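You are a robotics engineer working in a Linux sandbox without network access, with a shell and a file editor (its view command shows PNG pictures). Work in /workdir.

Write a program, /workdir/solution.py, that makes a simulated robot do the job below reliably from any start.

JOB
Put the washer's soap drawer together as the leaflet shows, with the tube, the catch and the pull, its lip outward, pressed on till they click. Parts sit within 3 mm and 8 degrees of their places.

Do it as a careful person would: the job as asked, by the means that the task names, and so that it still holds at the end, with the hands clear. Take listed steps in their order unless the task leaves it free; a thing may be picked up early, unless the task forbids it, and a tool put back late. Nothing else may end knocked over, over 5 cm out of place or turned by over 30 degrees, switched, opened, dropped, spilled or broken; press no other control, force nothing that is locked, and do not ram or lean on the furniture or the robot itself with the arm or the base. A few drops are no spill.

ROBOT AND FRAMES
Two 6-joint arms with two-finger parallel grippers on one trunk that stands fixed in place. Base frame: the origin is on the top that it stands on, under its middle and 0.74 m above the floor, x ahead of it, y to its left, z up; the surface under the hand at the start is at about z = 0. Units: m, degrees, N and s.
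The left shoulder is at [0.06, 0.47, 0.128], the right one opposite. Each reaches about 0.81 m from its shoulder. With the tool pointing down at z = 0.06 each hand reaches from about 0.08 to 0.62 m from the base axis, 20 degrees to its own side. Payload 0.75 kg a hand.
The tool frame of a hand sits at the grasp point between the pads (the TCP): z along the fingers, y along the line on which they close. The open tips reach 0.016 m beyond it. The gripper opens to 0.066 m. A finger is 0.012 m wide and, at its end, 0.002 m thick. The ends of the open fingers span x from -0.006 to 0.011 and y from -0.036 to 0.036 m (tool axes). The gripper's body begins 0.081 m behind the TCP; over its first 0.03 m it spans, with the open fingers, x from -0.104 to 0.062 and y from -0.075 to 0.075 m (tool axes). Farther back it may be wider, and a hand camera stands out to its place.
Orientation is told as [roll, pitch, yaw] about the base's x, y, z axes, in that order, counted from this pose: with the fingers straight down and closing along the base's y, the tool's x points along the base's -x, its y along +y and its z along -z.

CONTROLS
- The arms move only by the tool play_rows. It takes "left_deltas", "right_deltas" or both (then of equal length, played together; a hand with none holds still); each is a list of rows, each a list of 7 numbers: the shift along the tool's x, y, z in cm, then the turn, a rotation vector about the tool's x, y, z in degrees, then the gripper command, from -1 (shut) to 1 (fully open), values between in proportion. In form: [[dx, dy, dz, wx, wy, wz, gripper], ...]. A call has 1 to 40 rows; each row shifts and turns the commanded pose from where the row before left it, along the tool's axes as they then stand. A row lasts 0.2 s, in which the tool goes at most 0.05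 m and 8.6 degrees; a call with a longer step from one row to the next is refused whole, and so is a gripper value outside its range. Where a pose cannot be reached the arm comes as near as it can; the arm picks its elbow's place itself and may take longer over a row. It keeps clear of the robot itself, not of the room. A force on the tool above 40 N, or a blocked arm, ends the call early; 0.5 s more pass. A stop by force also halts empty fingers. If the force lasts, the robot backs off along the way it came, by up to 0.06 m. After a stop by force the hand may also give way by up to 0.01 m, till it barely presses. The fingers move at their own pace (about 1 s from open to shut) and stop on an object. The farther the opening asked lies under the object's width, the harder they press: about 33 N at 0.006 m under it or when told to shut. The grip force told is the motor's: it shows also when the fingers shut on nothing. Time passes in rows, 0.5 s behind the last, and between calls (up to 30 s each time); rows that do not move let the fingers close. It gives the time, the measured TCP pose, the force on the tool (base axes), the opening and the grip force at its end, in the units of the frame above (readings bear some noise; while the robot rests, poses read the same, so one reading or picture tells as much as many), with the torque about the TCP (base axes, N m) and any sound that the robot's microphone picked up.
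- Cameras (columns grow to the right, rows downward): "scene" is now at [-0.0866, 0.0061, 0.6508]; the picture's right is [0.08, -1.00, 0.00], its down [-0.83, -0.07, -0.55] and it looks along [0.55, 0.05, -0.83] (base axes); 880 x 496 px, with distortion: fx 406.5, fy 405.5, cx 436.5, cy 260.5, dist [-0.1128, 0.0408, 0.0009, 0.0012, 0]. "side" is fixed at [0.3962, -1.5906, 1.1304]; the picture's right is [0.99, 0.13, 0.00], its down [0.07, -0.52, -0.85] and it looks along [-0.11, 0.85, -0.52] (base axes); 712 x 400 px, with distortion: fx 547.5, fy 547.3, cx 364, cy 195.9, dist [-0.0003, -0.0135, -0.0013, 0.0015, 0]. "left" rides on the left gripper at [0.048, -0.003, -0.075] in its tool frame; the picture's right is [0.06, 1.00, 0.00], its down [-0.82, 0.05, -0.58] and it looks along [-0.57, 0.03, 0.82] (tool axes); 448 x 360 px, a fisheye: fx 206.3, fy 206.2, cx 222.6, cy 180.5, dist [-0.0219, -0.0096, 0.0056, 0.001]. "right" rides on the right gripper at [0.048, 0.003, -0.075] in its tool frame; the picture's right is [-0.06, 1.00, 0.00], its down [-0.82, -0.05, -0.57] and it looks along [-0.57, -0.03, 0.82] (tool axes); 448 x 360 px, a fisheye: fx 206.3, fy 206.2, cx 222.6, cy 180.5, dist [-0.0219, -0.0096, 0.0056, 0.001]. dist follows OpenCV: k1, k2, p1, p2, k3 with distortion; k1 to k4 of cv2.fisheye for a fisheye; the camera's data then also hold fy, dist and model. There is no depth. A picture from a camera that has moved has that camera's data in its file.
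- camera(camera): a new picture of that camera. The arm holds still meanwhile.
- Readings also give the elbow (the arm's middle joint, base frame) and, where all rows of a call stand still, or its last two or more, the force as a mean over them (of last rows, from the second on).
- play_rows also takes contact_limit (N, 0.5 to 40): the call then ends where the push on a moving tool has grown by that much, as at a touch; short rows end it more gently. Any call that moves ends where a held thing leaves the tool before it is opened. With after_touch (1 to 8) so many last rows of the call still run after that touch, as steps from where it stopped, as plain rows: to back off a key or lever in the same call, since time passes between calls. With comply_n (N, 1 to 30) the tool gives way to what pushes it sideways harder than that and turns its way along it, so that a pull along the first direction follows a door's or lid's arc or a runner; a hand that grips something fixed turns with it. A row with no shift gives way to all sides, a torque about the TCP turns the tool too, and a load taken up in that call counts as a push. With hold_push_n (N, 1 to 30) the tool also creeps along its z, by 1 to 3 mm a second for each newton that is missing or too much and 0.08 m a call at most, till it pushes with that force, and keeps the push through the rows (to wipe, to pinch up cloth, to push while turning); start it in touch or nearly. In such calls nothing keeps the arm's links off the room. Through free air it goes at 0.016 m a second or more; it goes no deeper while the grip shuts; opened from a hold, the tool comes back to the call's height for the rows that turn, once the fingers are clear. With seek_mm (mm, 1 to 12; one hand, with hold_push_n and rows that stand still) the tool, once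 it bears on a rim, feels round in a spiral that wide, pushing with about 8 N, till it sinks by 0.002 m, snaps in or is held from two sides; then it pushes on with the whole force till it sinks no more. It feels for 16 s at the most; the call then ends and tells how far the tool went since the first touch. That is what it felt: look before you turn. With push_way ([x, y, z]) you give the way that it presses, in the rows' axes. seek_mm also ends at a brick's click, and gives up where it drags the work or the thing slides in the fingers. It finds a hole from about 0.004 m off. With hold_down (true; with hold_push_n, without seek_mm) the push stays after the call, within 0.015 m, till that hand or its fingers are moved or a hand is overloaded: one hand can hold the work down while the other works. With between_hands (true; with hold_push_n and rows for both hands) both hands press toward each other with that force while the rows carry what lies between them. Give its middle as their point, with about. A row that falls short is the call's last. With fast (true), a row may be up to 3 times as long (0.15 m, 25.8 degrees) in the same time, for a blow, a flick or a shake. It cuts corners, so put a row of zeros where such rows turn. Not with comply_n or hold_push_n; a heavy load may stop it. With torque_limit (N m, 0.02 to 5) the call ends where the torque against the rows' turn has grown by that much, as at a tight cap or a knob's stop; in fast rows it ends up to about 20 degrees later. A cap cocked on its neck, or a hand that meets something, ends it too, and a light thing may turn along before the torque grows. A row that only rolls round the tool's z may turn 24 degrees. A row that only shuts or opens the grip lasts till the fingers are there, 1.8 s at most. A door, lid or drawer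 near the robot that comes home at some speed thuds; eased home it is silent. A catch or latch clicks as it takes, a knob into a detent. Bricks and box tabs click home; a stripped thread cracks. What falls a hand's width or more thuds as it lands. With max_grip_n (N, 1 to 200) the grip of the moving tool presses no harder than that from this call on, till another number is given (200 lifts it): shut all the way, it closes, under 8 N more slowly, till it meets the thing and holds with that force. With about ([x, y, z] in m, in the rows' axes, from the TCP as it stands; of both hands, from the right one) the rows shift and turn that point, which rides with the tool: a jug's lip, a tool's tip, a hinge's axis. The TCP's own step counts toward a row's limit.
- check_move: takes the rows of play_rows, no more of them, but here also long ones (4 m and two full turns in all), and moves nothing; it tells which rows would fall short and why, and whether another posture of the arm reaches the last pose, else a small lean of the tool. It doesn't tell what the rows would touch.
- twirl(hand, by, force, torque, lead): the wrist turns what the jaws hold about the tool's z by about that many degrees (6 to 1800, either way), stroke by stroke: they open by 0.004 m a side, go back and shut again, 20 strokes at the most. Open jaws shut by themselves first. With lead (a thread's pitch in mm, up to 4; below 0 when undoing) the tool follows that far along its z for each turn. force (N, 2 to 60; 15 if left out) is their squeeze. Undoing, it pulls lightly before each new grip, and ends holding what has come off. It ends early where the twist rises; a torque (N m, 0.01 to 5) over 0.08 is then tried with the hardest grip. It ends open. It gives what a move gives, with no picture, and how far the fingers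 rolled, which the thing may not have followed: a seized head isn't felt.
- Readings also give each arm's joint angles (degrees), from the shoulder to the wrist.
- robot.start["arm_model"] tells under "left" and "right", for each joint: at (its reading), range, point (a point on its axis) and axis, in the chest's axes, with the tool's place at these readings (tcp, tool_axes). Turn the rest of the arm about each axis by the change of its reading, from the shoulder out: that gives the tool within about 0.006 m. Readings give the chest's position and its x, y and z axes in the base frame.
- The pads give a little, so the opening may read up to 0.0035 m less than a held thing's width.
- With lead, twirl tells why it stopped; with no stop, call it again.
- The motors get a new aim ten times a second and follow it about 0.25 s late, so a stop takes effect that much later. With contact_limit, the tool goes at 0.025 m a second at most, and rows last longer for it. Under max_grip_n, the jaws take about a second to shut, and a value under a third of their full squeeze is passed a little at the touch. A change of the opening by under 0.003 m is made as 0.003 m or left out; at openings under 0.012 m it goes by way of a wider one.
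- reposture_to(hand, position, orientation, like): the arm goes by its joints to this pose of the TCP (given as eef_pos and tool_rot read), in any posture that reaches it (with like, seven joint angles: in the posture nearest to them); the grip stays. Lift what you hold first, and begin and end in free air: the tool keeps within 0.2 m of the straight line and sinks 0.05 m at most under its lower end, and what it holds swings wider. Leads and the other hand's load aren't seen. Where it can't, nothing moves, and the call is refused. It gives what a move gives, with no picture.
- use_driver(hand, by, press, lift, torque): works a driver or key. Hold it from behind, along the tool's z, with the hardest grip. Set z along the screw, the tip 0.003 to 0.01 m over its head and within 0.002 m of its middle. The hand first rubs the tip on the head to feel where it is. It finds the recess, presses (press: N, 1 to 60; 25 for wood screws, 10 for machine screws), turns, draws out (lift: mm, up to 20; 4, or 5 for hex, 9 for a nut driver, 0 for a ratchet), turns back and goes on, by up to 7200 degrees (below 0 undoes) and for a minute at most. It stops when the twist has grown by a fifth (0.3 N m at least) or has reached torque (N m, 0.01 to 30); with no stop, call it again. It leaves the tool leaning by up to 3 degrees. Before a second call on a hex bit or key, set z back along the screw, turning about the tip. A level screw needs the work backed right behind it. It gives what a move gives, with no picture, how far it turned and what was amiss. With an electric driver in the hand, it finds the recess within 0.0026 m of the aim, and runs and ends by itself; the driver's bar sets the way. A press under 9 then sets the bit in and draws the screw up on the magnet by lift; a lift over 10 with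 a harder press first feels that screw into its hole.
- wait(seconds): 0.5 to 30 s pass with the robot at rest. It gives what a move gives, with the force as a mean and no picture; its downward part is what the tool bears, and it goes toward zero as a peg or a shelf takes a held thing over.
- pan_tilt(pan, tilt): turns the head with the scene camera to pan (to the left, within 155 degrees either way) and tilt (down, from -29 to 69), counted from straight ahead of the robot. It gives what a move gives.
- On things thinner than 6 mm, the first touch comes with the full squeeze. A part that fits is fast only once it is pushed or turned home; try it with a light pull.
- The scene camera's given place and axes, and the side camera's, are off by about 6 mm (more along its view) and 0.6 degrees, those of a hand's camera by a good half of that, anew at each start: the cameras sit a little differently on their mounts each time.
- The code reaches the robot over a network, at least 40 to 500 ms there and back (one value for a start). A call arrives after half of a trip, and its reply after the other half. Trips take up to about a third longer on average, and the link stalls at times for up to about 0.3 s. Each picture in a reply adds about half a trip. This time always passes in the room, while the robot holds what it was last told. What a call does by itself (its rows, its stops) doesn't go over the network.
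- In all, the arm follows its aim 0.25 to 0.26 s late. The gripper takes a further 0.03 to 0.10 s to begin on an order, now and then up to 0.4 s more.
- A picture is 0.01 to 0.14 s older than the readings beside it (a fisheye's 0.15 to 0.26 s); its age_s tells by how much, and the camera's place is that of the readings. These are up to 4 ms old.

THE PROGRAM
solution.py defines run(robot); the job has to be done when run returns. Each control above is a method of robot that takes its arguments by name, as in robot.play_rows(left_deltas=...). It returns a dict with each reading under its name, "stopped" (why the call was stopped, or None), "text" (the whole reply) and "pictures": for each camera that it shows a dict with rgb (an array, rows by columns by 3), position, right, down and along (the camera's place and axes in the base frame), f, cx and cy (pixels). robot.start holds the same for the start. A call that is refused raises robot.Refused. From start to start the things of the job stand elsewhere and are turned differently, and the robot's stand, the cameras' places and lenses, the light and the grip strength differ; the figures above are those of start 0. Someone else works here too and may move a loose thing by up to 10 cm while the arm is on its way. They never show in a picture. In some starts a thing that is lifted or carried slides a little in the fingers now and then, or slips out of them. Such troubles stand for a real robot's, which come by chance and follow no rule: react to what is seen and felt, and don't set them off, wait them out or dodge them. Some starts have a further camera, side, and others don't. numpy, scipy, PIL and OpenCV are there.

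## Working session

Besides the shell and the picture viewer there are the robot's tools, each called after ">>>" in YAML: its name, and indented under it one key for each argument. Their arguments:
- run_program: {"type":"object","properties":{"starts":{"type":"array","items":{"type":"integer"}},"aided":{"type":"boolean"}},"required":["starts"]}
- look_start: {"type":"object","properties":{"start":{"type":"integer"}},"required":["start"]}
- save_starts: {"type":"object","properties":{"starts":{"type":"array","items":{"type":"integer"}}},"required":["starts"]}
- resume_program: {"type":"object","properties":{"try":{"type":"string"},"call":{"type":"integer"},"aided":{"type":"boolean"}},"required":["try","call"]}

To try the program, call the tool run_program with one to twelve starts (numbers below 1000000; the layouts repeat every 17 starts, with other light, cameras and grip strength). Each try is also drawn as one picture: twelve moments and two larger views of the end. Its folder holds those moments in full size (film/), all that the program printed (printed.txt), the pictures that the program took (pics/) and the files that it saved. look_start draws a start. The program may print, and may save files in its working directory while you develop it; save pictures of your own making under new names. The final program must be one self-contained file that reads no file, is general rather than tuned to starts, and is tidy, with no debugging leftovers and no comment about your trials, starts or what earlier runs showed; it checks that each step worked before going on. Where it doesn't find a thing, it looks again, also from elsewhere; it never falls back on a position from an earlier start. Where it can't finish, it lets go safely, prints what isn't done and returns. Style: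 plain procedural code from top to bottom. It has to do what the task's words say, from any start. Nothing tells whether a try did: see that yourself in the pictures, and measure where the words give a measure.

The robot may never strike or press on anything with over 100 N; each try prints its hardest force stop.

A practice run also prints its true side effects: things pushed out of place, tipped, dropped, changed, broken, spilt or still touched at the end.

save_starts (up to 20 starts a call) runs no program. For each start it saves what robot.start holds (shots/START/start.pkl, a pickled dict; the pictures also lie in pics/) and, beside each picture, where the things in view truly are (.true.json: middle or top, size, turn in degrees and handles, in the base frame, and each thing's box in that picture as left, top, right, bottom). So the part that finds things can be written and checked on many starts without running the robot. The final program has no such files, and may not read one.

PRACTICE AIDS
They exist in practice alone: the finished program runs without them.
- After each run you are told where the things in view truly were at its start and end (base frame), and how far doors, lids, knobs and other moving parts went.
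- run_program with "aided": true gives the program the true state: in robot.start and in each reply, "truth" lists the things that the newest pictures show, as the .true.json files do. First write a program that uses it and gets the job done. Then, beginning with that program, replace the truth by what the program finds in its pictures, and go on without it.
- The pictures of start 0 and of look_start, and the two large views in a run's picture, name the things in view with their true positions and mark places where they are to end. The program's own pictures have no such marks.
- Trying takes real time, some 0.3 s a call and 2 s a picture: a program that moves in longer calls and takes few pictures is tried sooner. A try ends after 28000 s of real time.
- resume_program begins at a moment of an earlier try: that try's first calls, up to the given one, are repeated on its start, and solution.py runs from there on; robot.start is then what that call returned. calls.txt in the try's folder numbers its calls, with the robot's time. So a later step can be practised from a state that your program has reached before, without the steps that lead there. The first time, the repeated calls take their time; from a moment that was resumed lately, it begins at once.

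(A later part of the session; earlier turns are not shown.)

```bash
cd /workdir; cat src/g_planning.py src/i_fitting.py
```

```text
# ---------------------------------------------------------------- grips and seats

def part(seat, entry, turns, pinches, free=0, pressing=0, room=0):
    """seat: its place on the body; entry: how far above that it meets its guide; turns: those that leave it the same;
    pinches: (place of the finger tips, yaws, width), the best first; free: how far it slides home by itself;
    pressing: the opening at which both finger tips bear on its top; room: what the fingers should have at the seat."""
    return SimpleNamespace(seat=shift(*np.array(seat) * MM), entry=entry * MM, turns=turns, pinches=pinches,
                           free=free * MM, pressing=pressing * MM, room=room * MM)


ACROSS_Y, ACROSS_X = (0, 180), (90, 270)
DIVIDER_PINCHES = [((0, 0, 43.5), ACROSS_Y, 11.4), ((0, 0, 43.5), ACROSS_X, 29.8)]
# In the order of the leaflet.
PARTS = dict(
    tube=part((0, 38, 4), 12, ROUND, [((0, 0, 22), ROUND, 15), ((0, 0, 27), ROUND, 15)], pressing=8, room=5),
    cap=part((0, 38, 12), 32, ROUND, [((0, 0, 24), ROUND, 24.8), ((0, 0, 31), ROUND, 24.8)], room=5),
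    cover=part((0, -45.3, 35), 9, OBLONG, [((0, 0, 8), ACROSS_X, 11.4), ((0, 0, 8), ACROSS_Y, 33.4)]),
    gate=part((-50.4, 35, 4), 40, OBLONG, DIVIDER_PINCHES),
    divider=part((50.4, -20, 4), 40, OBLONG, DIVIDER_PINCHES),
    cup=part((50.4, 52.3, 4), 40, SQUARE, [((0, 0, 42.5), SQUARE, 47)], pressing=42),
    catch=part((0, 88.5, 34), 10, OBLONG, [((0, 0, 7), ACROSS_X, 25.8), ((0, 0, 11.7), ACROSS_Y, 14.6)]),
    front=part((0, -87.6, 0), 40, KEYED, [((0, 0, 32), ACROSS_Y, 13.8)], free=15),
    pull=part((0, -87.6, 56), 7, KEYED, [((0, -2.95, 4.5), ACROSS_Y, 19.3)]),
)
CLICKING = ('tube', 'catch', 'pull')
TWO_ENDED, TWO_SIDED = ('tube', 'catch'), ('front', 'pull')
PINCH = np.array([FINGER_X, 0, 12]) * MM
TIPS = np.array([FINGER_X, 0, 16]) * MM
PLAY, RELEASE = 14 * MM, 6 * MM
EASY_REACH = 0.53


def pinch_pose(tips, yaw, tilt):
    """The tool pose whose finger ends close just above this point, along the y axis turned by yaw."""
    return shift(*tips + 4 * MM * UP) @ turn('z', yaw) @ turn('y', -tilt) @ DOWN @ shift(*-PINCH)


def grips(pinches, tilts=(0, 12, -12, 24, -24, 36)):
    """Ways to hold an upright thing, each with its width and a cost."""
    return [SimpleNamespace(pose=pinch_pose(np.array(tips) * MM, yaw, tilt), width=width * MM, up=UP,
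                            cost=rank + (tilt / 14) ** 2)
            for rank, (tips, yaws, width) in enumerate(pinches) for yaw in yaws for tilt in tilts]


def strain(arm, pose):
    """A cost for working at this pose, which grows near the arm's limits, near the robot itself and where a grip has failed."""
    margin = min(joint_margin(arm, shift(z=height) @ pose) for height in (0, 0.075))
    if margin < 4:
        return np.inf
    stretch = 48 - joints_for(arm, shift(z=0.04) @ pose)[2] / DEG
    cramp = 45 - distance_to(STAND, apply(pose, HAND_CORNERS)).min() / MM
    failures = sum(np.all(np.less(gap(pose, missed), (0.02, 20))) for missed in job.missed)
    return np.sum(np.clip([stretch / 11, 2 - margin / 10, cramp / 14], 0, None) ** 2) + 3 * failures


def by_cost(options):
    return sorted((option for option in options if option.cost < np.inf), key=lambda option: option.cost)


def ways_to_take(pose, ways):
    """The arms and grips that reach a thing at this pose, the easiest first."""
    return by_cost(SimpleNamespace(arm=arm, grip=grip, cost=grip.cost + strain(arm, pose @ grip.pose))
                   for arm in job.arms.values() if not arm.load for grip in ways)


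def room_round(name, pose, opening):
    """The room that the hand has beside a part, or none where it is too near the table."""
    hand = hand_at(pose, opening)
    return clearance(hand, obstacles(name)) if lowest(hand) > 1.5 * MM else 0.0


def seat_of(name):
    if name == 'pull' and 'front' in job.done:
        return job.places['front'] @ shift(z=56 * MM)
    return job.places['body'] @ PARTS[name].seat


def plan_fitting(name, pose):
    """The cheapest arm, grip and turn that take the part from this pose to its seat."""
    options, spec = [], PARTS[name]
    for way in ways_to_take(pose, grips(spec.pinches)):
        first_roll = joints_for(way.arm, pose @ way.grip.pose)[5]
        for angle in spec.turns:
            end = seat_of(name) @ shift(z=spec.free) @ turn('z', angle) @ way.grip.pose
            roll = joints_for(way.arm, end)[5]
            cost = way.cost + strain(way.arm, end) + abs(roll) / 4 + abs(roll - first_roll) / 8
            options.append(SimpleNamespace(arm=way.arm, grip=way.grip, angle=angle, end=end, cost=cost))
    best = None
    for plan in by_cost(options):
        if best and plan.cost >= best.cost:
            break
        room = room_round(name, plan.end, plan.grip.width + RELEASE)
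        plan.cost += max(0.0, spec.room - room) / MM
        if (room > 0.5 * MM and (not best or plan.cost < best.cost)
                and room_round(name, pose @ plan.grip.pose, plan.grip.width + PLAY) > 2 * MM):
            best = plan
    return best


def other_way_round(name, pose):
    """The pose with the part's two like ends or sides swapped."""
    half_turn = shift(*SHAPES[name].middle) @ turn('y' if name in TWO_ENDED else 'z', 180)
    return pose @ half_turn @ shift(*-SHAPES[name].middle)


def upward(pose):
    """Which of its own directions a resting part points up: z if it stands, -z if on its head, else it lies."""
    axis = pose[2, :3]
    return UP * np.sign(axis[2]) if abs(axis[2]) > 0.7 else unit(axis * [1, 1, 0])


def pointing_up(axis):
    """A rotation that makes this direction of a part point up."""
    return turn('y', -np.arccos(np.clip(axis[2], -1, 1)) / DEG) @ turn('z', -bearing(axis))


def slanted_grips(name, now, then, slants):
    """Grips that lean from the part's direction that points up now toward the one that will, if they lean far."""
    shape, across, turning = SHAPES[name], np.cross(now, then), slants[0] > 0
    point = shape.middle + 2 * MM * now + 0.15 * turning * np.ptp(shape.corners @ then) * then
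    for slant in slants:
        ahead = -np.cos(slant * DEG) * now - np.sin(slant * DEG) * then
        for side in (1, -1):
            pose = shift(*point)
            pose[:3, :3] = np.c_[np.cross(side * across, ahead), side * across, ahead]
            yield SimpleNamespace(pose=pose @ shift(*-PINCH), width=np.ptp(shape.corners @ across),
                                  up=then if turning else now, cost=abs(slant - slants[0]) / 10)


def turning_grips(name, pose, slants=(45, 40, 50, 35, 55)):
    """Grips that bring a part a quarter turn nearer to standing; on either end, as long as these aren't told apart."""
    now = upward(pose)
    if now[2]:
        thens = [turn('z', angle)[:3, 1] for angle in PARTS[name].turns]
    else:
        thens = [UP, -UP] if name in TWO_ENDED and name not in job.known else [UP]
    return [grip for then in thens for grip in slanted_grips(name, now, then, slants)
            if all(lowest(hand_at(resting(name, pointing_up(up)) @ grip.pose, grip.width)) > 2 * MM for up in (now, grip.up))]


def is_handy(name, pose):
    """Whether the next thing to be done with a part is easy from this pose."""
    if upward(pose)[2] < 0 and name in TWO_ENDED and name not in job.known:
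        pose = other_way_round(name, pose)
    if upward(pose)[2] > 0:
        plan = plan_fitting(name, pose)
        return plan is not None and plan.cost < 6
    return any(way.cost < 1.5 and room_round(name, pose @ way.grip.pose, way.grip.width + PLAY) > 8 * MM
               for way in ways_to_take(pose, turning_grips(name, pose)))


def free_spots(name, rest, arms):
    """Clear places on the table for a part, those near it and well within the arms' reach first."""
    spots = grid(0.4, 0.02) + [0.25, 0, 0]
    reach = np.array([np.linalg.norm(spots[:, :2] - arm.shoulder[:2], axis=1) for arm in arms])
    cost = (np.linalg.norm(spots - middle_of(name), axis=1) / 0.1
            + ((np.abs(reach - 0.35) - 0.05).clip(0) ** 2).sum(0) / 0.06 ** 2)
    room = np.min([distance_to(shape, apply(inv(pose), spots + 4 * MM * UP)) for shape, pose in obstacles(name)], 0)
    radius = np.linalg.norm(apply(rest, SHAPES[name].corners)[:, :2], axis=1).max()
    good = (room > min(radius, 0.04) + 0.045) & (spots[:, 0] > 0.06) & (spots[:, 0] < 0.45) & (reach.max(0) < 0.56)
    return spread_out(spots[good][np.argsort(cost[good])], 35 * MM)


def ways_to_set_down(name, way, arms):
    """Plans to set a part down with this arm and grip, at spots that these arms reach."""
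    arm, grip = way.arm, way.grip
    rest, first_roll = resting(name, pointing_up(grip.up)), joints_for(arm, job.places[name] @ grip.pose)[5]
    for spot in free_spots(name, rest, arms)[:8]:
        options = []
        for angle in range(0, 360, 20):
            end = shift(*spot) @ turn('z', angle) @ rest
            joints = joints_for(arm, end @ grip.pose)
            cost = strain(arm, end @ grip.pose) + abs(joints[3]) + abs(joints[5] - first_roll) / 4
            options.append(SimpleNamespace(arm=arm, grip=grip, end=end, cost=way.cost + cost))
        for plan in by_cost(options)[:6]:
            if (room_round(name, plan.end @ grip.pose, grip.width + PLAY) > 10 * MM
                    and clearance([(SHAPES[name], plan.end)], obstacles(name)) > 25 * MM):
                yield plan


def plan_moving(name, ways, handy=True):
    """An arm, a grip and a place on the table for the part; if asked, one that is handy for the next step."""
    pose = job.places[name]
    starts = [way for way in ways_to_take(pose, ways)[:24]
              if room_round(name, pose @ way.grip.pose, way.grip.width + PLAY) > 3 * MM]
    for way in starts[:6]:
        for arms in ([way.arm], job.arms.values()):
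            for plan in ways_to_set_down(name, way, arms):
                if not handy or is_handy(name, plan.end):
                    return plan
    return None


def plan_standing(name):
    """A move that turns a part toward standing, or else brings it where that can be done."""
    pose = job.places[name]
    plan = plan_moving(name, turning_grips(name, pose)) or plan_moving(name, turning_grips(name, pose), False)
    if plan is None or plan.cost > 6 and not is_handy(name, pose):
        return plan_moving(name, turning_grips(name, pose, (0, 12, -12))) or plan
    return plan


FOOTPRINT = make_shape([slab(78.1, 80, -5, 90), box(-85, 85, -100, -80, -5, 90), box(-13, 13, 80, 96.3, -5, 90)], 20)
WALL_PINCHES = [((x, 5, 30), ACROSS_X, 3) for x in (24.2, -24.2, 76.6, -76.6)] + [((-50, 78.5, 30), ACROSS_Y, 3)]


def overreach(name, bodies):
    """For each pose of the body, how far the part's seat is out of easy reach of the arms that get at the part."""
    shoulders = np.array([arm.shoulder[:2] for arm in job.arms.values()])
    spans = np.linalg.norm(shoulders - middle_of(name)[:2], axis=1)
    seats = (np.array(bodies) @ PARTS[name].seat)[:, None, :2, 3]
    reach = np.linalg.norm(seats - shoulders[spans <= max(EASY_REACH, spans.min())], axis=2)
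    return np.maximum(reach.min(1) - EASY_REACH, 0.125 - np.linalg.norm(seats[:, 0], axis=1)).clip(0)


def plan_sliding(name):
    """An arm, a grip on a wall and a clear way that bring the body nearer for this part and the ones after it."""
    body = job.places['body']
    moves = [(move, angle) for move in grid(0.15, 0.015) for angle in range(-45, 46, 15)]
    ends = np.array([shift(*move) @ spun(body, angle) for move, angle in moves])
    costs = np.array([np.linalg.norm(move) / 0.04 + abs(angle) / 20 for move, angle in moves])
    costs += overreach(name, ends) / 0.002 + (0.21 - np.linalg.norm(ends[:, :2, 3], axis=1)).clip(0) / 0.01
    costs += sum((overreach(other, ends) / 0.012).clip(0, 2) for other in PARTS if other in job.places and other not in job.fitted)
    costs[overreach(name, ends) > max(0.0, overreach(name, [body])[0] - 0.02)] = np.inf
    others = np.vstack([apply(pose, shape.point[::2]) for shape, pose in obstacles('body', *job.fitted)])
    others = others[(others[:, 2] < 0.07) & (np.linalg.norm(others - body[:3, 3], axis=1) < 0.38)]

    def room(pose):
        return distance_to(FOOTPRINT, apply(inv(pose), others)).min(initial=1.0)

    least = min(20 * MM, room(body) - 2 * MM)
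    options = by_cost(SimpleNamespace(end=end, cost=cost + max(0.0, 0.045 - room(end)) / 0.008)
                      for end, cost in zip(ends, costs) if cost < np.inf and room(end) > least)
    ways = ways_to_take(body, grips(WALL_PINCHES, (0, 12, -12, 24)))
    ways = [way for way in ways if way.cost < 7 and room_round('body', body @ way.grip.pose, 3 * MM + PLAY) > 2 * MM]
    for option in options:
        path = [between(body, option.end, share) for share in np.linspace(0.1, 1, 10)]
        if min(map(room, path)) < min(least, 12 * MM):
            continue
        for way in ways:
            hands = [pose @ way.grip.pose for pose in path]
            if (max(strain(way.arm, hand) for hand in hands) < 4
                    and clearance([(PALM, hand) for hand in hands], obstacles('body', *job.fitted)) > 10 * MM):
                return SimpleNamespace(arm=way.arm, grip=way.grip, end=option.end)
    return None


# ---------------------------------------------------------------- putting parts in

RETRY_SHIFTS = np.array([(0, 0), (0, 0), (0, 0), (1, 0), (-1, 0), (0, 1), (0, -1), (0, 0)]) * MM


def sight_seat(arm, near):
    """Measures the load and its seat in one picture."""
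    view = hand_view(arm)
    check_hold(arm, view)
    sight_body(arm, view, near)
    if arm.load == 'pull':
        view, front = without(view, load_of(arm, true_tool(arm)), 4), job.places['front']
        pose, found = fit_shape([view], 'front', front, (0.6, 0.6, 0.1, 0.05, 0.05, 0.3), (3, 2, 2), anchor=front @ shift(z=0.056))
        note('front', untwist(inv(seat_of('front')) @ pose) / np.repeat([MM, DEG], 3), found)  #DBG
        if found > 0.6:
            job.places['front'] = pose


def put_in(arm, angle):
    """Lowers the load into its guide and presses it home if it has to click; False if it catches at every try."""
    name, spec = arm.load, PARTS[arm.load]

    def tool_at(height, aside=(0, 0)):
        return seat_of(name) @ shift(*aside, height) @ turn('z', angle) @ inv(arm.hold)

    def offset(): return untwist(inv(seat_of(name)) @ true_tool(arm) @ arm.hold @ turn('z', -angle)) / np.repeat([MM, DEG], 3)  #DBG
    high = min(spec.entry + 0.055, 0.08)
    if strain(arm, tool_at(spec.free)) == np.inf and joint_margin(arm, tool_at(high)) < 1:
        raise Setback(f'the seat of the {name} is out of reach')
    travel(arm, tool_at(high), 2)
    for aside in RETRY_SHIFTS:
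        sight_seat(arm, False)
        straight(arm, tool_at(spec.entry + 0.034))
        run_up(arm, tool_at(spec.entry), 0.021)
        run_up(arm, tool_at(spec.entry), 0.012)
        sight_seat(arm, True)
        tip = arm.hold[:3, 3]
        settle(arm, tool_at(spec.entry + 2 * MM, aside), 0.6 * MM, 4, tip)
        note('hover', offset())  #DBG
        left = lower(arm, tool_at(max(spec.entry - 9 * MM, -MM), aside), tip, 2.5 * MM)
        note('peck', left / MM, offset(), arm.force, truth(name))  #DBG
        if left < 4.5 * MM or name in job.clicked:
            break
        straight(arm, tool_at(high), 5 * MM, 2)
    else:
        return False
    if name not in job.clicked:
        left = lower(arm, tool_at(spec.free - MM), tip, 4 * MM)
        note('down', left / MM, offset(), arm.force, truth(name))  #DBG
    press(arm, tip, 27.5 if name in CLICKING else 0, lambda: name in job.clicked)
    job.places[name] = seat_of(name) @ turn('z', angle)
    job.fitted.append(name)
    let_go(arm, RELEASE)
    return True


def fit_part(name, plan):
    """Takes a part to its seat. One that won't go in is set down, and tried the other way round if it has one."""
    if plan is None:
        raise Setback(f'there is no way to get at the {name}')
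    note('PLAN', name, plan.arm.name, plan.cost, plan.grip.cost, plan.angle, joints_for(plan.arm, plan.end) / DEG)  #DBG
    pick(plan.arm, name, plan.grip)
    if not put_in(plan.arm, plan.angle):
        note('WONT GO IN', name)  #DBG
        put_down(plan.arm, job.places[name])
        if name in job.known:
            job.places[name] = other_way_round(name, job.places[name])


def press_on_top(name, most):
    """Presses a part home with the finger tips; the tube is pressed through its cap, if that is on."""
    outer = 'cap' if name == 'tube' and 'cap' in job.fitted else name
    top = SHAPES[outer].solids[0 if outer == 'front' else -1][:, 2].max() if outer != 'cup' else SHAPES[outer].corners[:, 2].max()
    opening, yaws = PARTS[outer].pressing, [yaw for pinch in PARTS[outer].pinches for yaw in pinch[1]]
    ways = [way for way in ways_to_take(job.places[outer], grips([((0, 0, top / MM), yaws, 0)]))
            if room_round(outer, job.places[outer] @ way.grip.pose, opening) > MM]
    if not ways:
        raise Setback(f'there is no way to press on the {name}')
    arm, grip = ways[0].arm, ways[0].grip
    note('PRESS ON TOP', name, arm.name, grip.cost)  #DBG
    arm.grip = 1.0
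    sight_body(arm, go_and_look(arm, shift(z=0.05) @ job.places[outer] @ grip.pose))
    set_opening(arm, opening)
    pose = job.places[outer] @ grip.pose
    run_up(arm, pose, 0.024)
    settle(arm, shift(z=4 * MM) @ pose, 0.8 * MM, 3)
    lower(arm, shift(z=min(0.0, seat_of(outer)[2, 3] - job.places[outer][2, 3]) - 4 * MM) @ pose, TIPS, 3 * MM)
    press(arm, TIPS, most, lambda: name in job.clicked)
    straight(arm, shift(z=0.04) @ true_tool(arm))


def clear_of_rim(view, screens):
    """The same view with the body's rim masked out, since its strong edges would draw a fit to them."""
    free = view.free.copy()
    for pixel in seen_edges(view, SHAPES['body'], job.places['body'], 'rim', screens).pixel:
        cv2.circle(free, pixel.round().astype(int).tolist(), 4, 0, -1)
    return SimpleNamespace(**{**vars(view), 'free': free})


def is_seated(name):
    """Measures a part against the body's rim, from a second side if in doubt, and notes its place."""
    arm, spec = nearest_arm(middle_of(name)), PARTS[name]
    arm.grip = 1.0
    angle = min(spec.turns, key=lambda angle: gap(seat_of(name) @ turn('z', angle), job.places[name])[1])
    target = (middle_of(name) + middle_of('body')) / 2 + 0.015 * UP
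    seen = []
    for swing in (-30, 45):
        view = go_and_look(arm, best_look(arm, target, 0.16, bearing(target - arm.shoulder) + swing * arm.side, 25, 45))
        sight_body(arm, view)
        seat, screens = seat_of(name) @ turn('z', angle), screens_for(name)
        seen.append((clear_of_rim(view, [(SHAPES[name], seat)]), inv(job.places['body']) @ view.pose))
        for view, from_body in seen:
            view.pose = job.places['body'] @ from_body
        views = [view for view, _ in seen]
        lifts = np.outer(np.arange(3 * MM, spec.entry + 6 * MM, MM), UP)
        high = shift(*lifts[sum(edge_match(view, name, seat, lifts, screens) for view in views).argmax()]) @ seat
        fits = [fit_shape(views, name, pose, (0.8, 0.8, 2.5, 1.5, 1.5, 1.5), (4, 3, 2, 2), screens=screens) for pose in (seat, high)]
        pose, found = fits[int(fits[1][1] > fits[0][1] + 0.08)]
        off, tilt = np.linalg.norm(middle_of(name, pose) - middle_of(name, seat)), gap(seat, pose)[1]
        show(view, [(name, pose)], f'seated {name} {found:.2f}')  #DBG
        note('seated', name, apply(inv(seat_of(name)), middle_of(name, pose)) / MM - SHAPES[name].middle / MM, tilt, fits[0][1], fits[1][1], truth(name))  #DBG
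        if found > 0.55 and off < (1.6 + len(seen) * 0.5) * MM and tilt < 6:
            job.places[name] = shift(*(middle_of(name, pose) - middle_of(name, seat))[:2]) @ seat
            return True
    if found < 0.4:
        job.fitted.remove(name)
        raise Setback(f'the {name} is not in its seat')
    job.places[name] = pose
    return False


def finish(name):
    """Checks a part that has been put in, presses it home if need be, and else takes it out for a new try."""
    for attempt in range(3):
        if name in job.clicked or is_seated(name) and name not in CLICKING:
            job.done.add(name)
            return
        if attempt < 2:
            press_on_top(name, 30 if name in CLICKING else 7.5)
    if name == 'tube' and 'cap' not in job.fitted:
        # On its head the tube slips over its spigot too, but without a click.
        move_part(name, plan_moving(name, grips(PARTS[name].pinches), False))
        job.places[name] = other_way_round(name, job.places[name])
        job.seen.add(name)
        job.known.add(name)
    else:
        fit_part(name, plan_fitting(name, job.places[name]))
```

```bash
cd /workdir; cat src/h_handling.py src/y_task.py src/z_debug.py
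```

```text
# ---------------------------------------------------------------- looking at things from near by

def screens_for(name):
    return [(SHAPES[other], pose) for other, pose in job.places.items()
            if other != name and np.linalg.norm(middle_of(other) - middle_of(name)) < 0.15]


def nearest_arm(point):
    return min((arm for arm in job.arms.values() if not arm.load), key=lambda arm: np.linalg.norm(point - arm.shoulder))


def locate(views, name, poses, span):
    """Fits a part to the views, from where its colour or its edges match the last one best; gives (score, pose)."""
    view, screens, still = views[-1], screens_for(name), np.zeros((1, 3))
    by_colour = search(view, name, poses, grid(span, 2 * MM), screens)[1]
    by_colour = fit_shape([view], name, by_colour, ON_TABLE, (6, 4), screens=screens, coarse=2)[0]
    by_edges = search(view, name, [by_colour], grid(4 * MM, MM), screens, edge_match)[1]
    lean = 3 if name in DIVIDERS else 0.4
    doubt, sightings = (5, 5, 3 if len(views) > 1 else 0.3, lean, lean, 8), []
    for start in (by_colour, by_edges):
        pose, found = fit_shape(views, name, start, doubt, (4, 3, 2, 2), screens=screens)
        scores = [match(seen, name, pose, still, screens)[0] for seen in views for match in (outline_match, edge_match)]
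        sightings.append((0.8 * np.mean(scores) + 0.2 * found, pose))
        note('locate', name, (pose - job.places[name])[:3, 3] / MM, pose[:3, 3] / MM, heading(pose), np.array(scores), found)  #DBG
    show(view, [(name, best_of(sightings)[1])], f'sight {name} {best_of(sightings)[0]:.2f}')  #DBG
    return best_of(sightings)


def adopt(name, sighting):
    score, pose = sighting
    if score < 0.45:
        job.absent.append((name, middle_of(name)))
        raise Setback(f'the {name} is not where it was')
    job.places[name] = pose


def sight(views, name, span):
    """Looks for a part near where it should be, and corrects its place."""
    angles = (0, -6, 6, -12, 12) if span > 0.01 else (0,)
    adopt(name, locate(views, name, [about_middle(name, job.places[name], turn('z', angle)) for angle in angles], span))


def see_rest(name):
    """Looks at a part from near by to learn how it rests."""
    arm, spot = nearest_arm(middle_of(name)), middle_of(name) * [1, 1, 0]
    arm.grip = 1.0
    view = go_and_look(arm, best_look(arm, middle_of(name), 0.16, bearing(spot - arm.shoulder), 15))
    starts = [[shift(*spot) @ turn('z', angle) @ resting(name, rest) for angle in headings(name, rest)] for rest in RESTS[name]]
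    adopt(name, best_of(locate([view], name, poses, 0.024) for poses in starts))
    job.seen.add(name)


def look_down_on(name):
    """A view of a standing part from straight above, as near as the fingers allow."""
    arm, spot = nearest_arm(middle_of(name)), middle_of(name) * [1, 1, 0]
    arm.grip = 1.0
    poses = (shift(*spot + height * UP) @ turn('z', bearing(spot - arm.shoulder) + swing) @ turn('y', lean) @ DOWN
             @ shift(*-arm.mount[:3, 3])
             for height, lean in ((0.108, 0), (0.12, 12), (0.14, 0), (0.15, 25), (0.18, 10))
             for swing in sorted(range(-165, 166, 15), key=abs))
    return go_and_look(arm, next((pose for pose in poses if joint_margin(arm, pose) > 3 and room_for(arm, pose) > 12 * MM), None))


def look_at_side(name, side, distance, tilt):
    """The arm and pose that best show this side of a long part, or None."""
    normal, options = job.places[name][:3, 1] * side, []
    for arm in job.arms.values():
        pose = best_look(arm, middle_of(name), distance, bearing(-normal), tilt, 30)
        if pose is not None:
            line = apply(pose, arm.mount[:3, 3]) - middle_of(name)
            cost = np.linalg.norm(line - distance * (np.sin((tilt + 11) * DEG) * normal + np.cos((tilt + 11) * DEG) * UP))
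            options.append(SimpleNamespace(arm=arm, pose=pose, cost=cost))
    return by_cost(options)[:1]


def colours_at(view, pose, points):
    return sample(view.rgb, project(view, apply(pose, points)))


def rings(radii):
    """Points at these distances (mm) along each of 48 level rays."""
    angles = np.arange(48) * np.pi / 24
    return np.c_[np.cos(angles), np.sin(angles), 0 * angles][:, None] * np.array(radii)[:, None] * MM


def tube_is_reversed():
    """The bore at the tube's lower end has a chamfer, so that its edge shows broad."""
    view, top = look_down_on('tube'), shift(*middle_of('tube') * [1, 1, 2])
    contrast, top = best_of((1 - colours_at(view, face, rings((2, 3, 4))).mean() / colours_at(view, face, rings((5.5, 6.5))).mean(), face)
                            for face in (shift(*move) @ top for move in grid(6 * MM, 0.5 * MM)))
    adopt('tube', (contrast, shift(*(top[:3, 3] - middle_of('tube'))[:2]) @ job.places['tube']))
    light = colours_at(view, top, rings(np.arange(3, 6.5, 0.05))).mean(2) / colours_at(view, top, rings((6.2, 6.5, 6.8))).mean((1, 2))[:, None]
    breadth = 0.05 * ((light > 0.3) & (light < 0.8)).sum(1).mean()
    note('END tube', breadth, contrast, truth('tube'))  #DBG
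    return breadth > 0.72


def catch_is_reversed():
    """The catch has pale lettering on its top, and a socket underneath."""
    view = look_down_on('catch')
    sight([view], 'catch', 0.008)
    red, green, _ = colours_at(view, job.places['catch'], grid(MM, 0.1 * MM) * [8, 3, 0] + 19.7 * MM * UP).mean(0)
    note('END catch', green / red, truth('catch'))  #DBG
    return green / red < 0.38


def front_is_reversed():
    """The front has two dark slots in its back."""
    looks = by_cost(look for side in (1, -1) for look in look_at_side('front', side, 0.14, 35))
    if not looks:
        raise Setback('there is no room to look at the front')
    looks[0].arm.grip = 1.0
    view = go_and_look(looks[0].arm, looks[0].pose)
    sight([view], 'front', 0.012)
    side = np.sign(apply(inv(job.places['front']), view.pose[:3, 3])[1])
    slots, beside = (np.array([[end * middle + x, 6.9 * side, z] for end in (-1, 1) for x in (-half, 0, half) for z in range(16, 36)])
                     for middle, half in ((50.2, 1.5), (62, 3)))
    ratio = colours_at(view, job.places['front'], slots * MM).mean() / np.median(colours_at(view, job.places['front'], beside * MM))
    note('END front', side, ratio, truly_reversed('front', job.places['front']))  #DBG
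    return (ratio < 0.6) != (side > 0)


def pull_is_reversed():
    """Tries the pull's shape with its lip either way, from both sides."""
    poses, scores = (job.places['pull'], other_way_round('pull', job.places['pull'])), np.zeros(2)
    for look in [look for side in (1, -1) for look in look_at_side('pull', side, 0.13, 12)]:
        look.arm.grip = 1.0
        view = go_and_look(look.arm, look.pose)
        scores += [locate([view], 'pull', [pose], 0.012)[0] for pose in poses]
        note('END pull', scores, truly_reversed('pull', job.places['pull']))  #DBG
    if scores.max() < 0.4:
        raise Setback('the pull is not where it was')
    return scores[1] > scores[0]


def tell_way_round(name):
    if upward(job.places[name])[2] < 0:
        job.places[name] = other_way_round(name, job.places[name])
    if dict(tube=tube_is_reversed, catch=catch_is_reversed, front=front_is_reversed, pull=pull_is_reversed)[name]():
        job.places[name] = other_way_round(name, job.places[name])
    verdict(name)  #DBG
    job.known.add(name)


def sight_body(arm, view, near=False):
    """Corrects the body's place from a view of its rim; from near by only a part of it shows."""
    pose, screens = job.places['body'], with_body(job.places['body'], job.fitted)
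    view = without(view, load_of(arm, true_tool(arm)), 4)
    if not near:
        pose = search(view, 'body', [spun(pose, angle) for angle in np.arange(-9, 10, 1.5)], grid(0.016, MM), screens, edge_match)[1]
    doubt = (0.7, 0.7, 0.3, 0.1, 0.1, 0.5) if near else (3, 3, 1.5, 0.2, 0.2, 2)
    pose, found = fit_shape([view], 'body', pose, doubt, (4, 3, 2, 2), anchor=place_of(pose) @ shift(z=0.044), screens=screens)
    show(view, [('body', pose)], f'body {found:.2f}')  #DBG
    note('body', 'near' if near else 'far', untwist(inv(job.places['body']) @ pose) / np.repeat([MM, DEG], 3), found)  #DBG
    if found < 0.55 and not near:
        raise Setback('the body is not where it was')
    if found > 0.7 or not near:
        move_body(place_of(pose) @ turn('z', heading(pose)))


def check_hold(arm, view):
    """Measures how the load sits in the fingers; takes that over where it has slid or swung."""
    tool = true_tool(arm)
    held = tool @ arm.hold
    anchor = shift(*apply(tool, PINCH)) @ turn('z', bearing(tool[:, 1]) - 90)
    slid = search(view, arm.load, [held], np.outer(np.arange(3, 15) * MM, -UP), match=edge_match)[1]
    fits = [fit_shape([view], arm.load, pose, (0.7, 0.4, 2.5, 1, 3, 1.5), (4, 3, 2, 2), anchor=anchor) for pose in (held, slid)]
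    pose, found = fits[int(fits[1][1] > fits[0][1] + 0.1)]
    change = untwist(inv(anchor) @ pose @ inv(held) @ anchor) / np.repeat([MM, DEG], 3)
    show(view, [(arm.load, pose)], f'hold {arm.load} {found:.2f}')  #DBG
    note('hold', arm.load, change, arm.width / MM, fits[0][1], fits[1][1])  #DBG
    if found > 0.6 and (np.abs(change) > (1.5, 1.5, 2, 4, 3, 3)).any():
        note('HOLD CHANGED')  #DBG
        arm.hold = inv(tool) @ pose


# ---------------------------------------------------------------- moving things

def close_on(arm, name, grip):
    """Brings the fingers down around a thing and shuts them."""
    pose = job.places[name] @ grip.pose
    wide = (grip.width + share * PLAY for share in (1.9, 1.4))
    set_opening(arm, next((opening for opening in wide if name != 'body' and room_round(name, pose, opening) > 8 * MM),
                          grip.width + PLAY))
    run_up(arm, pose, 0.02)
    settle(arm, pose, 1.2 * MM, 3)
    if np.linalg.norm(miss_of(arm, pose, PINCH)) < 5 * MM:
        set_opening(arm, 0)
    miss = untwist(shift(*-PINCH) @ inv(true_tool(arm)) @ pose @ shift(*PINCH))
    note('gripped', name, arm.width / MM, grip.width / MM, miss / np.repeat([MM, DEG], 3))  #DBG
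    if not max(grip.width - 4 * MM, 0.6 * MM) < arm.width < grip.width + 3 * MM:
        job.missed.append(pose)
        raise Setback(f'the fingers missed the {name}')
    return shift(*PINCH) @ twist(miss * [1, 0, 1, 0, 1, 0]) @ shift(*-PINCH) @ inv(grip.pose)


def lift_clear(arm):
    poses = [shift(z=height) @ true_tool(arm) for height in np.arange(0.035, 0.08, 0.01)]
    straight(arm, next((pose for pose in poses if room_for(arm, pose) > 14 * MM), poses[-1]), rest=1)


def pick(arm, name, grip):
    """Measures the part from two sides, or the body if the part is in it, grips it and lifts it."""
    arm.grip = 1.0
    yaw = heading(job.places[name] @ grip.pose @ DOWN)
    aside = min((yaw + 90, yaw - 90), key=lambda angle: abs(joints_for(arm, look_pose(arm, middle_of(name), 0.16, angle, 10))[5]))
    views = []
    if name not in job.fitted:
        views.append(go_and_look(arm, best_look(arm, middle_of(name), 0.16, aside, 10)))
        sight(views, name, 0.03)
    top = apply(job.places[name], SHAPES[name].corners)[:, 2].max()
    pose = job.places[name] @ grip.pose
    views.append(go_and_look(arm, shift(z=max(0.032, top + 0.016 - apply(pose, TIPS)[2])) @ pose))
    if name in job.fitted:
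        sight_body(arm, views[-1])
    else:
        sight(views, name, 0.006)
    arm.hold = close_on(arm, name, grip)
    arm.load, arm.gripped = name, arm.width
    job.fitted = [other for other in job.fitted if other != name]
    lift_clear(arm)
    view, tool = hand_view(arm), true_tool(arm)
    check_hold(arm, view)
    pose = fit_shape([view], name, tool @ arm.hold, (0.8, 0.5, 0.4, 1, 1, 1.5), (3, 2, 2), anchor=tool @ shift(*PINCH))[0]
    arm.hold = inv(tool) @ pose


def let_go(arm, extra):
    """Opens the fingers, but not against a wall that they would carry along, and draws them up."""
    arm.load, opening = None, min(arm.width + extra, FULL_OPENING)
    set_opening(arm, opening)
    note('let go', opening / MM, arm.width / MM)  #DBG
    if arm.width < opening - 2 * MM:
        set_opening(arm, arm.width - MM)
    straight(arm, shift(z=0.045) @ true_tool(arm))


def put_down(arm, end):
    name = arm.load
    check_hold(arm, go_and_look(arm, shift(z=0.04) @ end @ inv(arm.hold)))
    pose = end @ inv(arm.hold)
    run_up(arm, pose, 0.024)
    run_up(arm, pose, 0.012)
    lower(arm, shift(z=-2 * MM) @ pose, PINCH, 3 * MM)
    note('put down', untwist(inv(end) @ true_tool(arm) @ arm.hold) / np.repeat([MM, DEG], 3))  #DBG
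    job.places[name] = shift(*(true_tool(arm) @ arm.hold - end)[:2, 3]) @ end
    let_go(arm, PLAY)


def move_part(name, plan):
    if plan is None:
        raise Setback(f'there is no way to get at the {name}')
    note('MOVE', name, plan.arm.name, plan.cost, plan.end[:3, 3], joints_for(plan.arm, job.places[name] @ plan.grip.pose) / DEG, joints_for(plan.arm, plan.end @ plan.grip.pose) / DEG)  #DBG
    pick(plan.arm, name, plan.grip)
    put_down(plan.arm, plan.end)


def slide_body(plan):
    """Takes the body by a wall and slides it over the table."""
    arm, grip = plan.arm, plan.grip
    note('SLIDE', arm.name, job.places['body'][:3, 3], heading(job.places['body']), plan.end[:3, 3], heading(plan.end), grip.cost)  #DBG
    arm.grip = 1.0
    sight_body(arm, go_and_look(arm, shift(z=0.06) @ job.places['body'] @ grip.pose))
    travel(arm, shift(z=0.035) @ job.places['body'] @ grip.pose)
    hold = close_on(arm, 'body', grip)
    start = job.places['body']
    count = int(max(gap(start, plan.end)[0] / (5 * MM), gap(start, plan.end)[1] / 2)) + 2
    follow(arm, [joints_for(arm, shift(z=3 * MM) @ between(start, plan.end, share) @ inv(hold)) for share in eased(count)], 1)
    note('slid', miss_of(arm, plan.end @ inv(hold), PINCH) / MM, arm.force)  #DBG
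    lower(arm, plan.end @ inv(hold), PINCH, 3 * MM)
    pose = true_tool(arm) @ hold
    move_body(shift(*pose[:2, 3], start[2, 3]) @ turn('z', heading(pose)))
    let_go(arm, PLAY)
    arm.grip = 1.0
    sight_body(arm, go_and_look(arm, shift(z=0.06) @ job.places['body'] @ grip.pose))


# ---------------------------------------------------------------- the job

MOST_STEPS, MOST_SETBACKS = 30, 5


def calibrate():
    if 'body' not in job.places:
        raise Setback('the body is not to be seen')
    for arm in job.arms.values():
        if not arm.calibrated:
            calibrate_mount(arm)
            calibrate_arm(arm)
            arm.calibrated = True


def next_step(name):
    """Does the next thing that it takes to get this part into its seat."""
    if name in job.fitted:
        return finish(name)
    if name not in job.places:
        raise Setback(f'the {name} is not to be seen')
    if name in TWO_ENDED + TWO_SIDED and name not in job.seen:
        return see_rest(name)
    stance = upward(job.places[name])[2]
    if name in TWO_ENDED + TWO_SIDED and name not in job.known and stance:
        return tell_way_round(name)
    plan = plan_fitting(name, job.places[name]) if stance > 0 else None
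    awkward = stance > 0 and (plan is None or plan.cost > 2.5)
    sliding = plan_sliding(name) if overreach(name, [job.places['body']])[0] > (0.005 if awkward else 0.035) else None
    if sliding:
        return slide_body(sliding)
    if plan:
        return fit_part(name, plan)
    if stance > 0:
        return move_part(name, None if name in DIVIDERS else plan_moving(name, grips(PARTS[name].pinches)))
    return move_part(name, plan_standing(name))


def free_hands():
    """Sets down what a hand still holds where it was taken from, and lifts the hands clear."""
    for arm in job.arms.values():
        if arm.load: note('LOAD', arm.load, arm.width, arm.gripped, (true_tool(arm) @ arm.hold)[:3, 3]); _D.lost = arm.load  #DBG
        if arm.load and abs(arm.width - arm.gripped) < 4 * MM:
            lift_clear(arm)
            put_down(arm, job.places[arm.load])
        elif arm.load or room_for(arm, true_tool(arm)) < 10 * MM:
            let_go(arm, 8 * MM)


def undone():
    return [name for name in PARTS if name not in job.done]


def run(robot):
    fresh = not resumed(robot)  #DBG
    if fresh: wake_up(robot)  #DBG
    #FINAL wake_up(robot)
    steps, setbacks, surveyed = dict.fromkeys(PARTS, 0), dict.fromkeys(PARTS, 0), False
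    surveyed = not fresh  #DBG
    while undone():
        name = undone()[0]
        steps[name] += 1
        if steps[name] > MOST_STEPS or setbacks[name] > MOST_SETBACKS:
            break
        checkpoint(name)  #DBG
        try:
            if not surveyed:
                free_hands()
                look_round()
                surveyed = True
                note('AFTER', truth(name))  #DBG
            calibrate()
            next_step(name)
        except (Setback, robot.Refused) as setback:
            note('SETBACK', setback)  #DBG
            print(f'Setback with the {name}: {setback}')
            setbacks[name] += 1
            surveyed = False
    try:
        free_hands()
        for arm in job.arms.values():
            park(arm)
    except (Setback, robot.Refused) as setback:
        print(f'The hands could not be cleared: {setback}')
    print(f'Not in place: {", ".join(undone())}.' if undone() else 'The drawer is together.')
    final_report()  #DBG




# ================= debugging wrapper
import pickle, time, traceback, os
np.set_printoptions(precision=2, suppress=True, linewidth=250)
_D = SimpleNamespace(n=0, pic=0, log=None, t0=time.time(), truth={}, clock=0)
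def note(*a):
    if _D.log is None: _D.log = open('notes.txt', 'a')
    _D.log.write(f'[{_D.n} {_D.clock:.0f}s] ' + ' '.join(f'{v:.2f}' if isinstance(v, (float, np.floating)) else str(v) for v in a) + '\n'); _D.log.flush()
def show(view, items, text=''):
    sc = 2
    im = cv2.resize((255*(view.lens['rgb'][:, :, ::-1]/255.)**0.7).astype(np.uint8), None, fx=sc, fy=sc, interpolation=cv2.INTER_CUBIC)
    for n, T in items:
        e = seen_edges(view, SHAPES[n], T, 'rim' if n == 'body' else 'all')
        for u, s_ in zip(e.pixel[e.free], e.contour[e.free]): cv2.circle(im, tuple(((u+.5)*sc*16-8).astype(int)), 11, (0, 0, 255) if s_ else (255, 0, 255), -1, cv2.LINE_AA, 4)
    if view.lens['model'] == 'fisheye': im = im[::-1, ::-1][220:].copy()
    _D.pic += 1; cv2.putText(im, f'{_D.pic} c{_D.n} {text}', (3, 18), 0, 0.7, (0, 255, 255), 2)
    os.makedirs('shown', exist_ok=True); cv2.imwrite(f'shown/{_D.pic:03d}.jpg', im, [1, 90]); note('shown', _D.pic, text)
class _Proxy:
    def __init__(s, r): s.r = r; s.start = r.start
    def __getattr__(s, name):
        f = getattr(s.r, name)
        if not callable(f) or name == 'Refused': return f
        def g(**k):
            _D.n += 1; r = f(**k); _D.clock = r.get('clock', _D.clock)
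            for t in r.get('truth') or []: _D.truth[t['name']] = t
            if name == 'camera':
                os.makedirs('raw', exist_ok=True)
                pickle.dump(dict(pic=r['pictures'][k['camera']], cam=k['camera'], arms=job.arms, places=job.places, fitted=job.fitted, job={k: getattr(job, k) for k in ('missed', 'absent', 'seen', 'known', 'strayed', 'clicked', 'done')}, truth=_D.truth), open(f'raw/{_D.n:04d}.pkl', 'wb'))
            else:
                extra = [l for l in r['text'].split('\n') if l.strip() and not l.startswith(('left_', 'right_', 'chest', 'head pan', 'clock')) and 'joints allow' not in l]
                if extra: note('REPLY', name, extra)
            return r
        return g
TN=dict(body='soap drawer body',tube='siphon tube',cap='siphon cap',cover='softener cover',gate='liquid gate',divider='soak divider',cup='bleach cup',catch='release catch',front='drawer front',pull='drawer pull',holder='divider holder')
def truth(name):
    t, b = _D.truth.get(TN[name]), _D.truth.get(TN['body'])
    if not t or not b: return ''
    B = shift(*b['centre']) @ turn('z', b['yaw']) @ shift(*-SHAPES['body'].middle)
    return f"TRUE {apply(inv(B), t['centre'])[:2] / MM} z{t['foot_top_z']} tilt {t['tilt']} yaw {t['yaw'] - b['yaw']} body {b['centre'][:2]} {b['yaw']}"
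def true_rot(name):
    t = _D.truth.get(TN[name])
    if not t: return None
    return turn('z', t['yaw'] + 90 * (name == 'tube')) @ (INVERTED if t['tilt'] > 135 else ON_SIDE if t['tilt'] > 45 else UPRIGHT)
INVERTED = turn('x', 180)
def truly_reversed(name, pose):
    want = true_rot(name)
    if want is None: return None
    k = 2 if name in ('tube', 'catch') else 1
    return round(float(want[:3, k] @ pose[:3, k]), 1)
def verdict(name):
    v = truly_reversed(name, job.places[name]); note('VERDICT', name, v)
    if v is not None and v < -0.5:
        print('WRONG WAY', name)
def final_report():
    job.robot.pan_tilt(pan=0, tilt=60); job.robot.camera(camera='scene')
    for n in PARTS: note('FINAL', n, truth(n))
def checkpoint(tag):
    os.makedirs('ck', exist_ok=True); note('CHECKPOINT', _D.n, tag)
    pickle.dump({k: v for k, v in vars(job).items() if k != 'robot'}, open(f'ck/{_D.n:04d}.pkl', 'wb'))
def resumed(robot):
    if robot.start['clock'] == 0: return False
    name, n = open('/workdir/dev/resume.txt').read().split()[:2]
    vars(job).update(pickle.load(open(f'/workdir/runs/{name}/ck/{int(n):04d}.pkl', 'rb'))); job.robot = robot; _D.n = int(n)
    return True
if os.path.exists('/workdir/dev/mode.py'): exec(open('/workdir/dev/mode.py').read())
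_run = run
def run(robot):
    try: _run(_Proxy(robot))
    except Exception: note(traceback.format_exc()); print(traceback.format_exc()[-600:])
    print('real', round(time.time()-_D.t0), 'cpu', round(time.process_time()), 'calls', _D.n)
```

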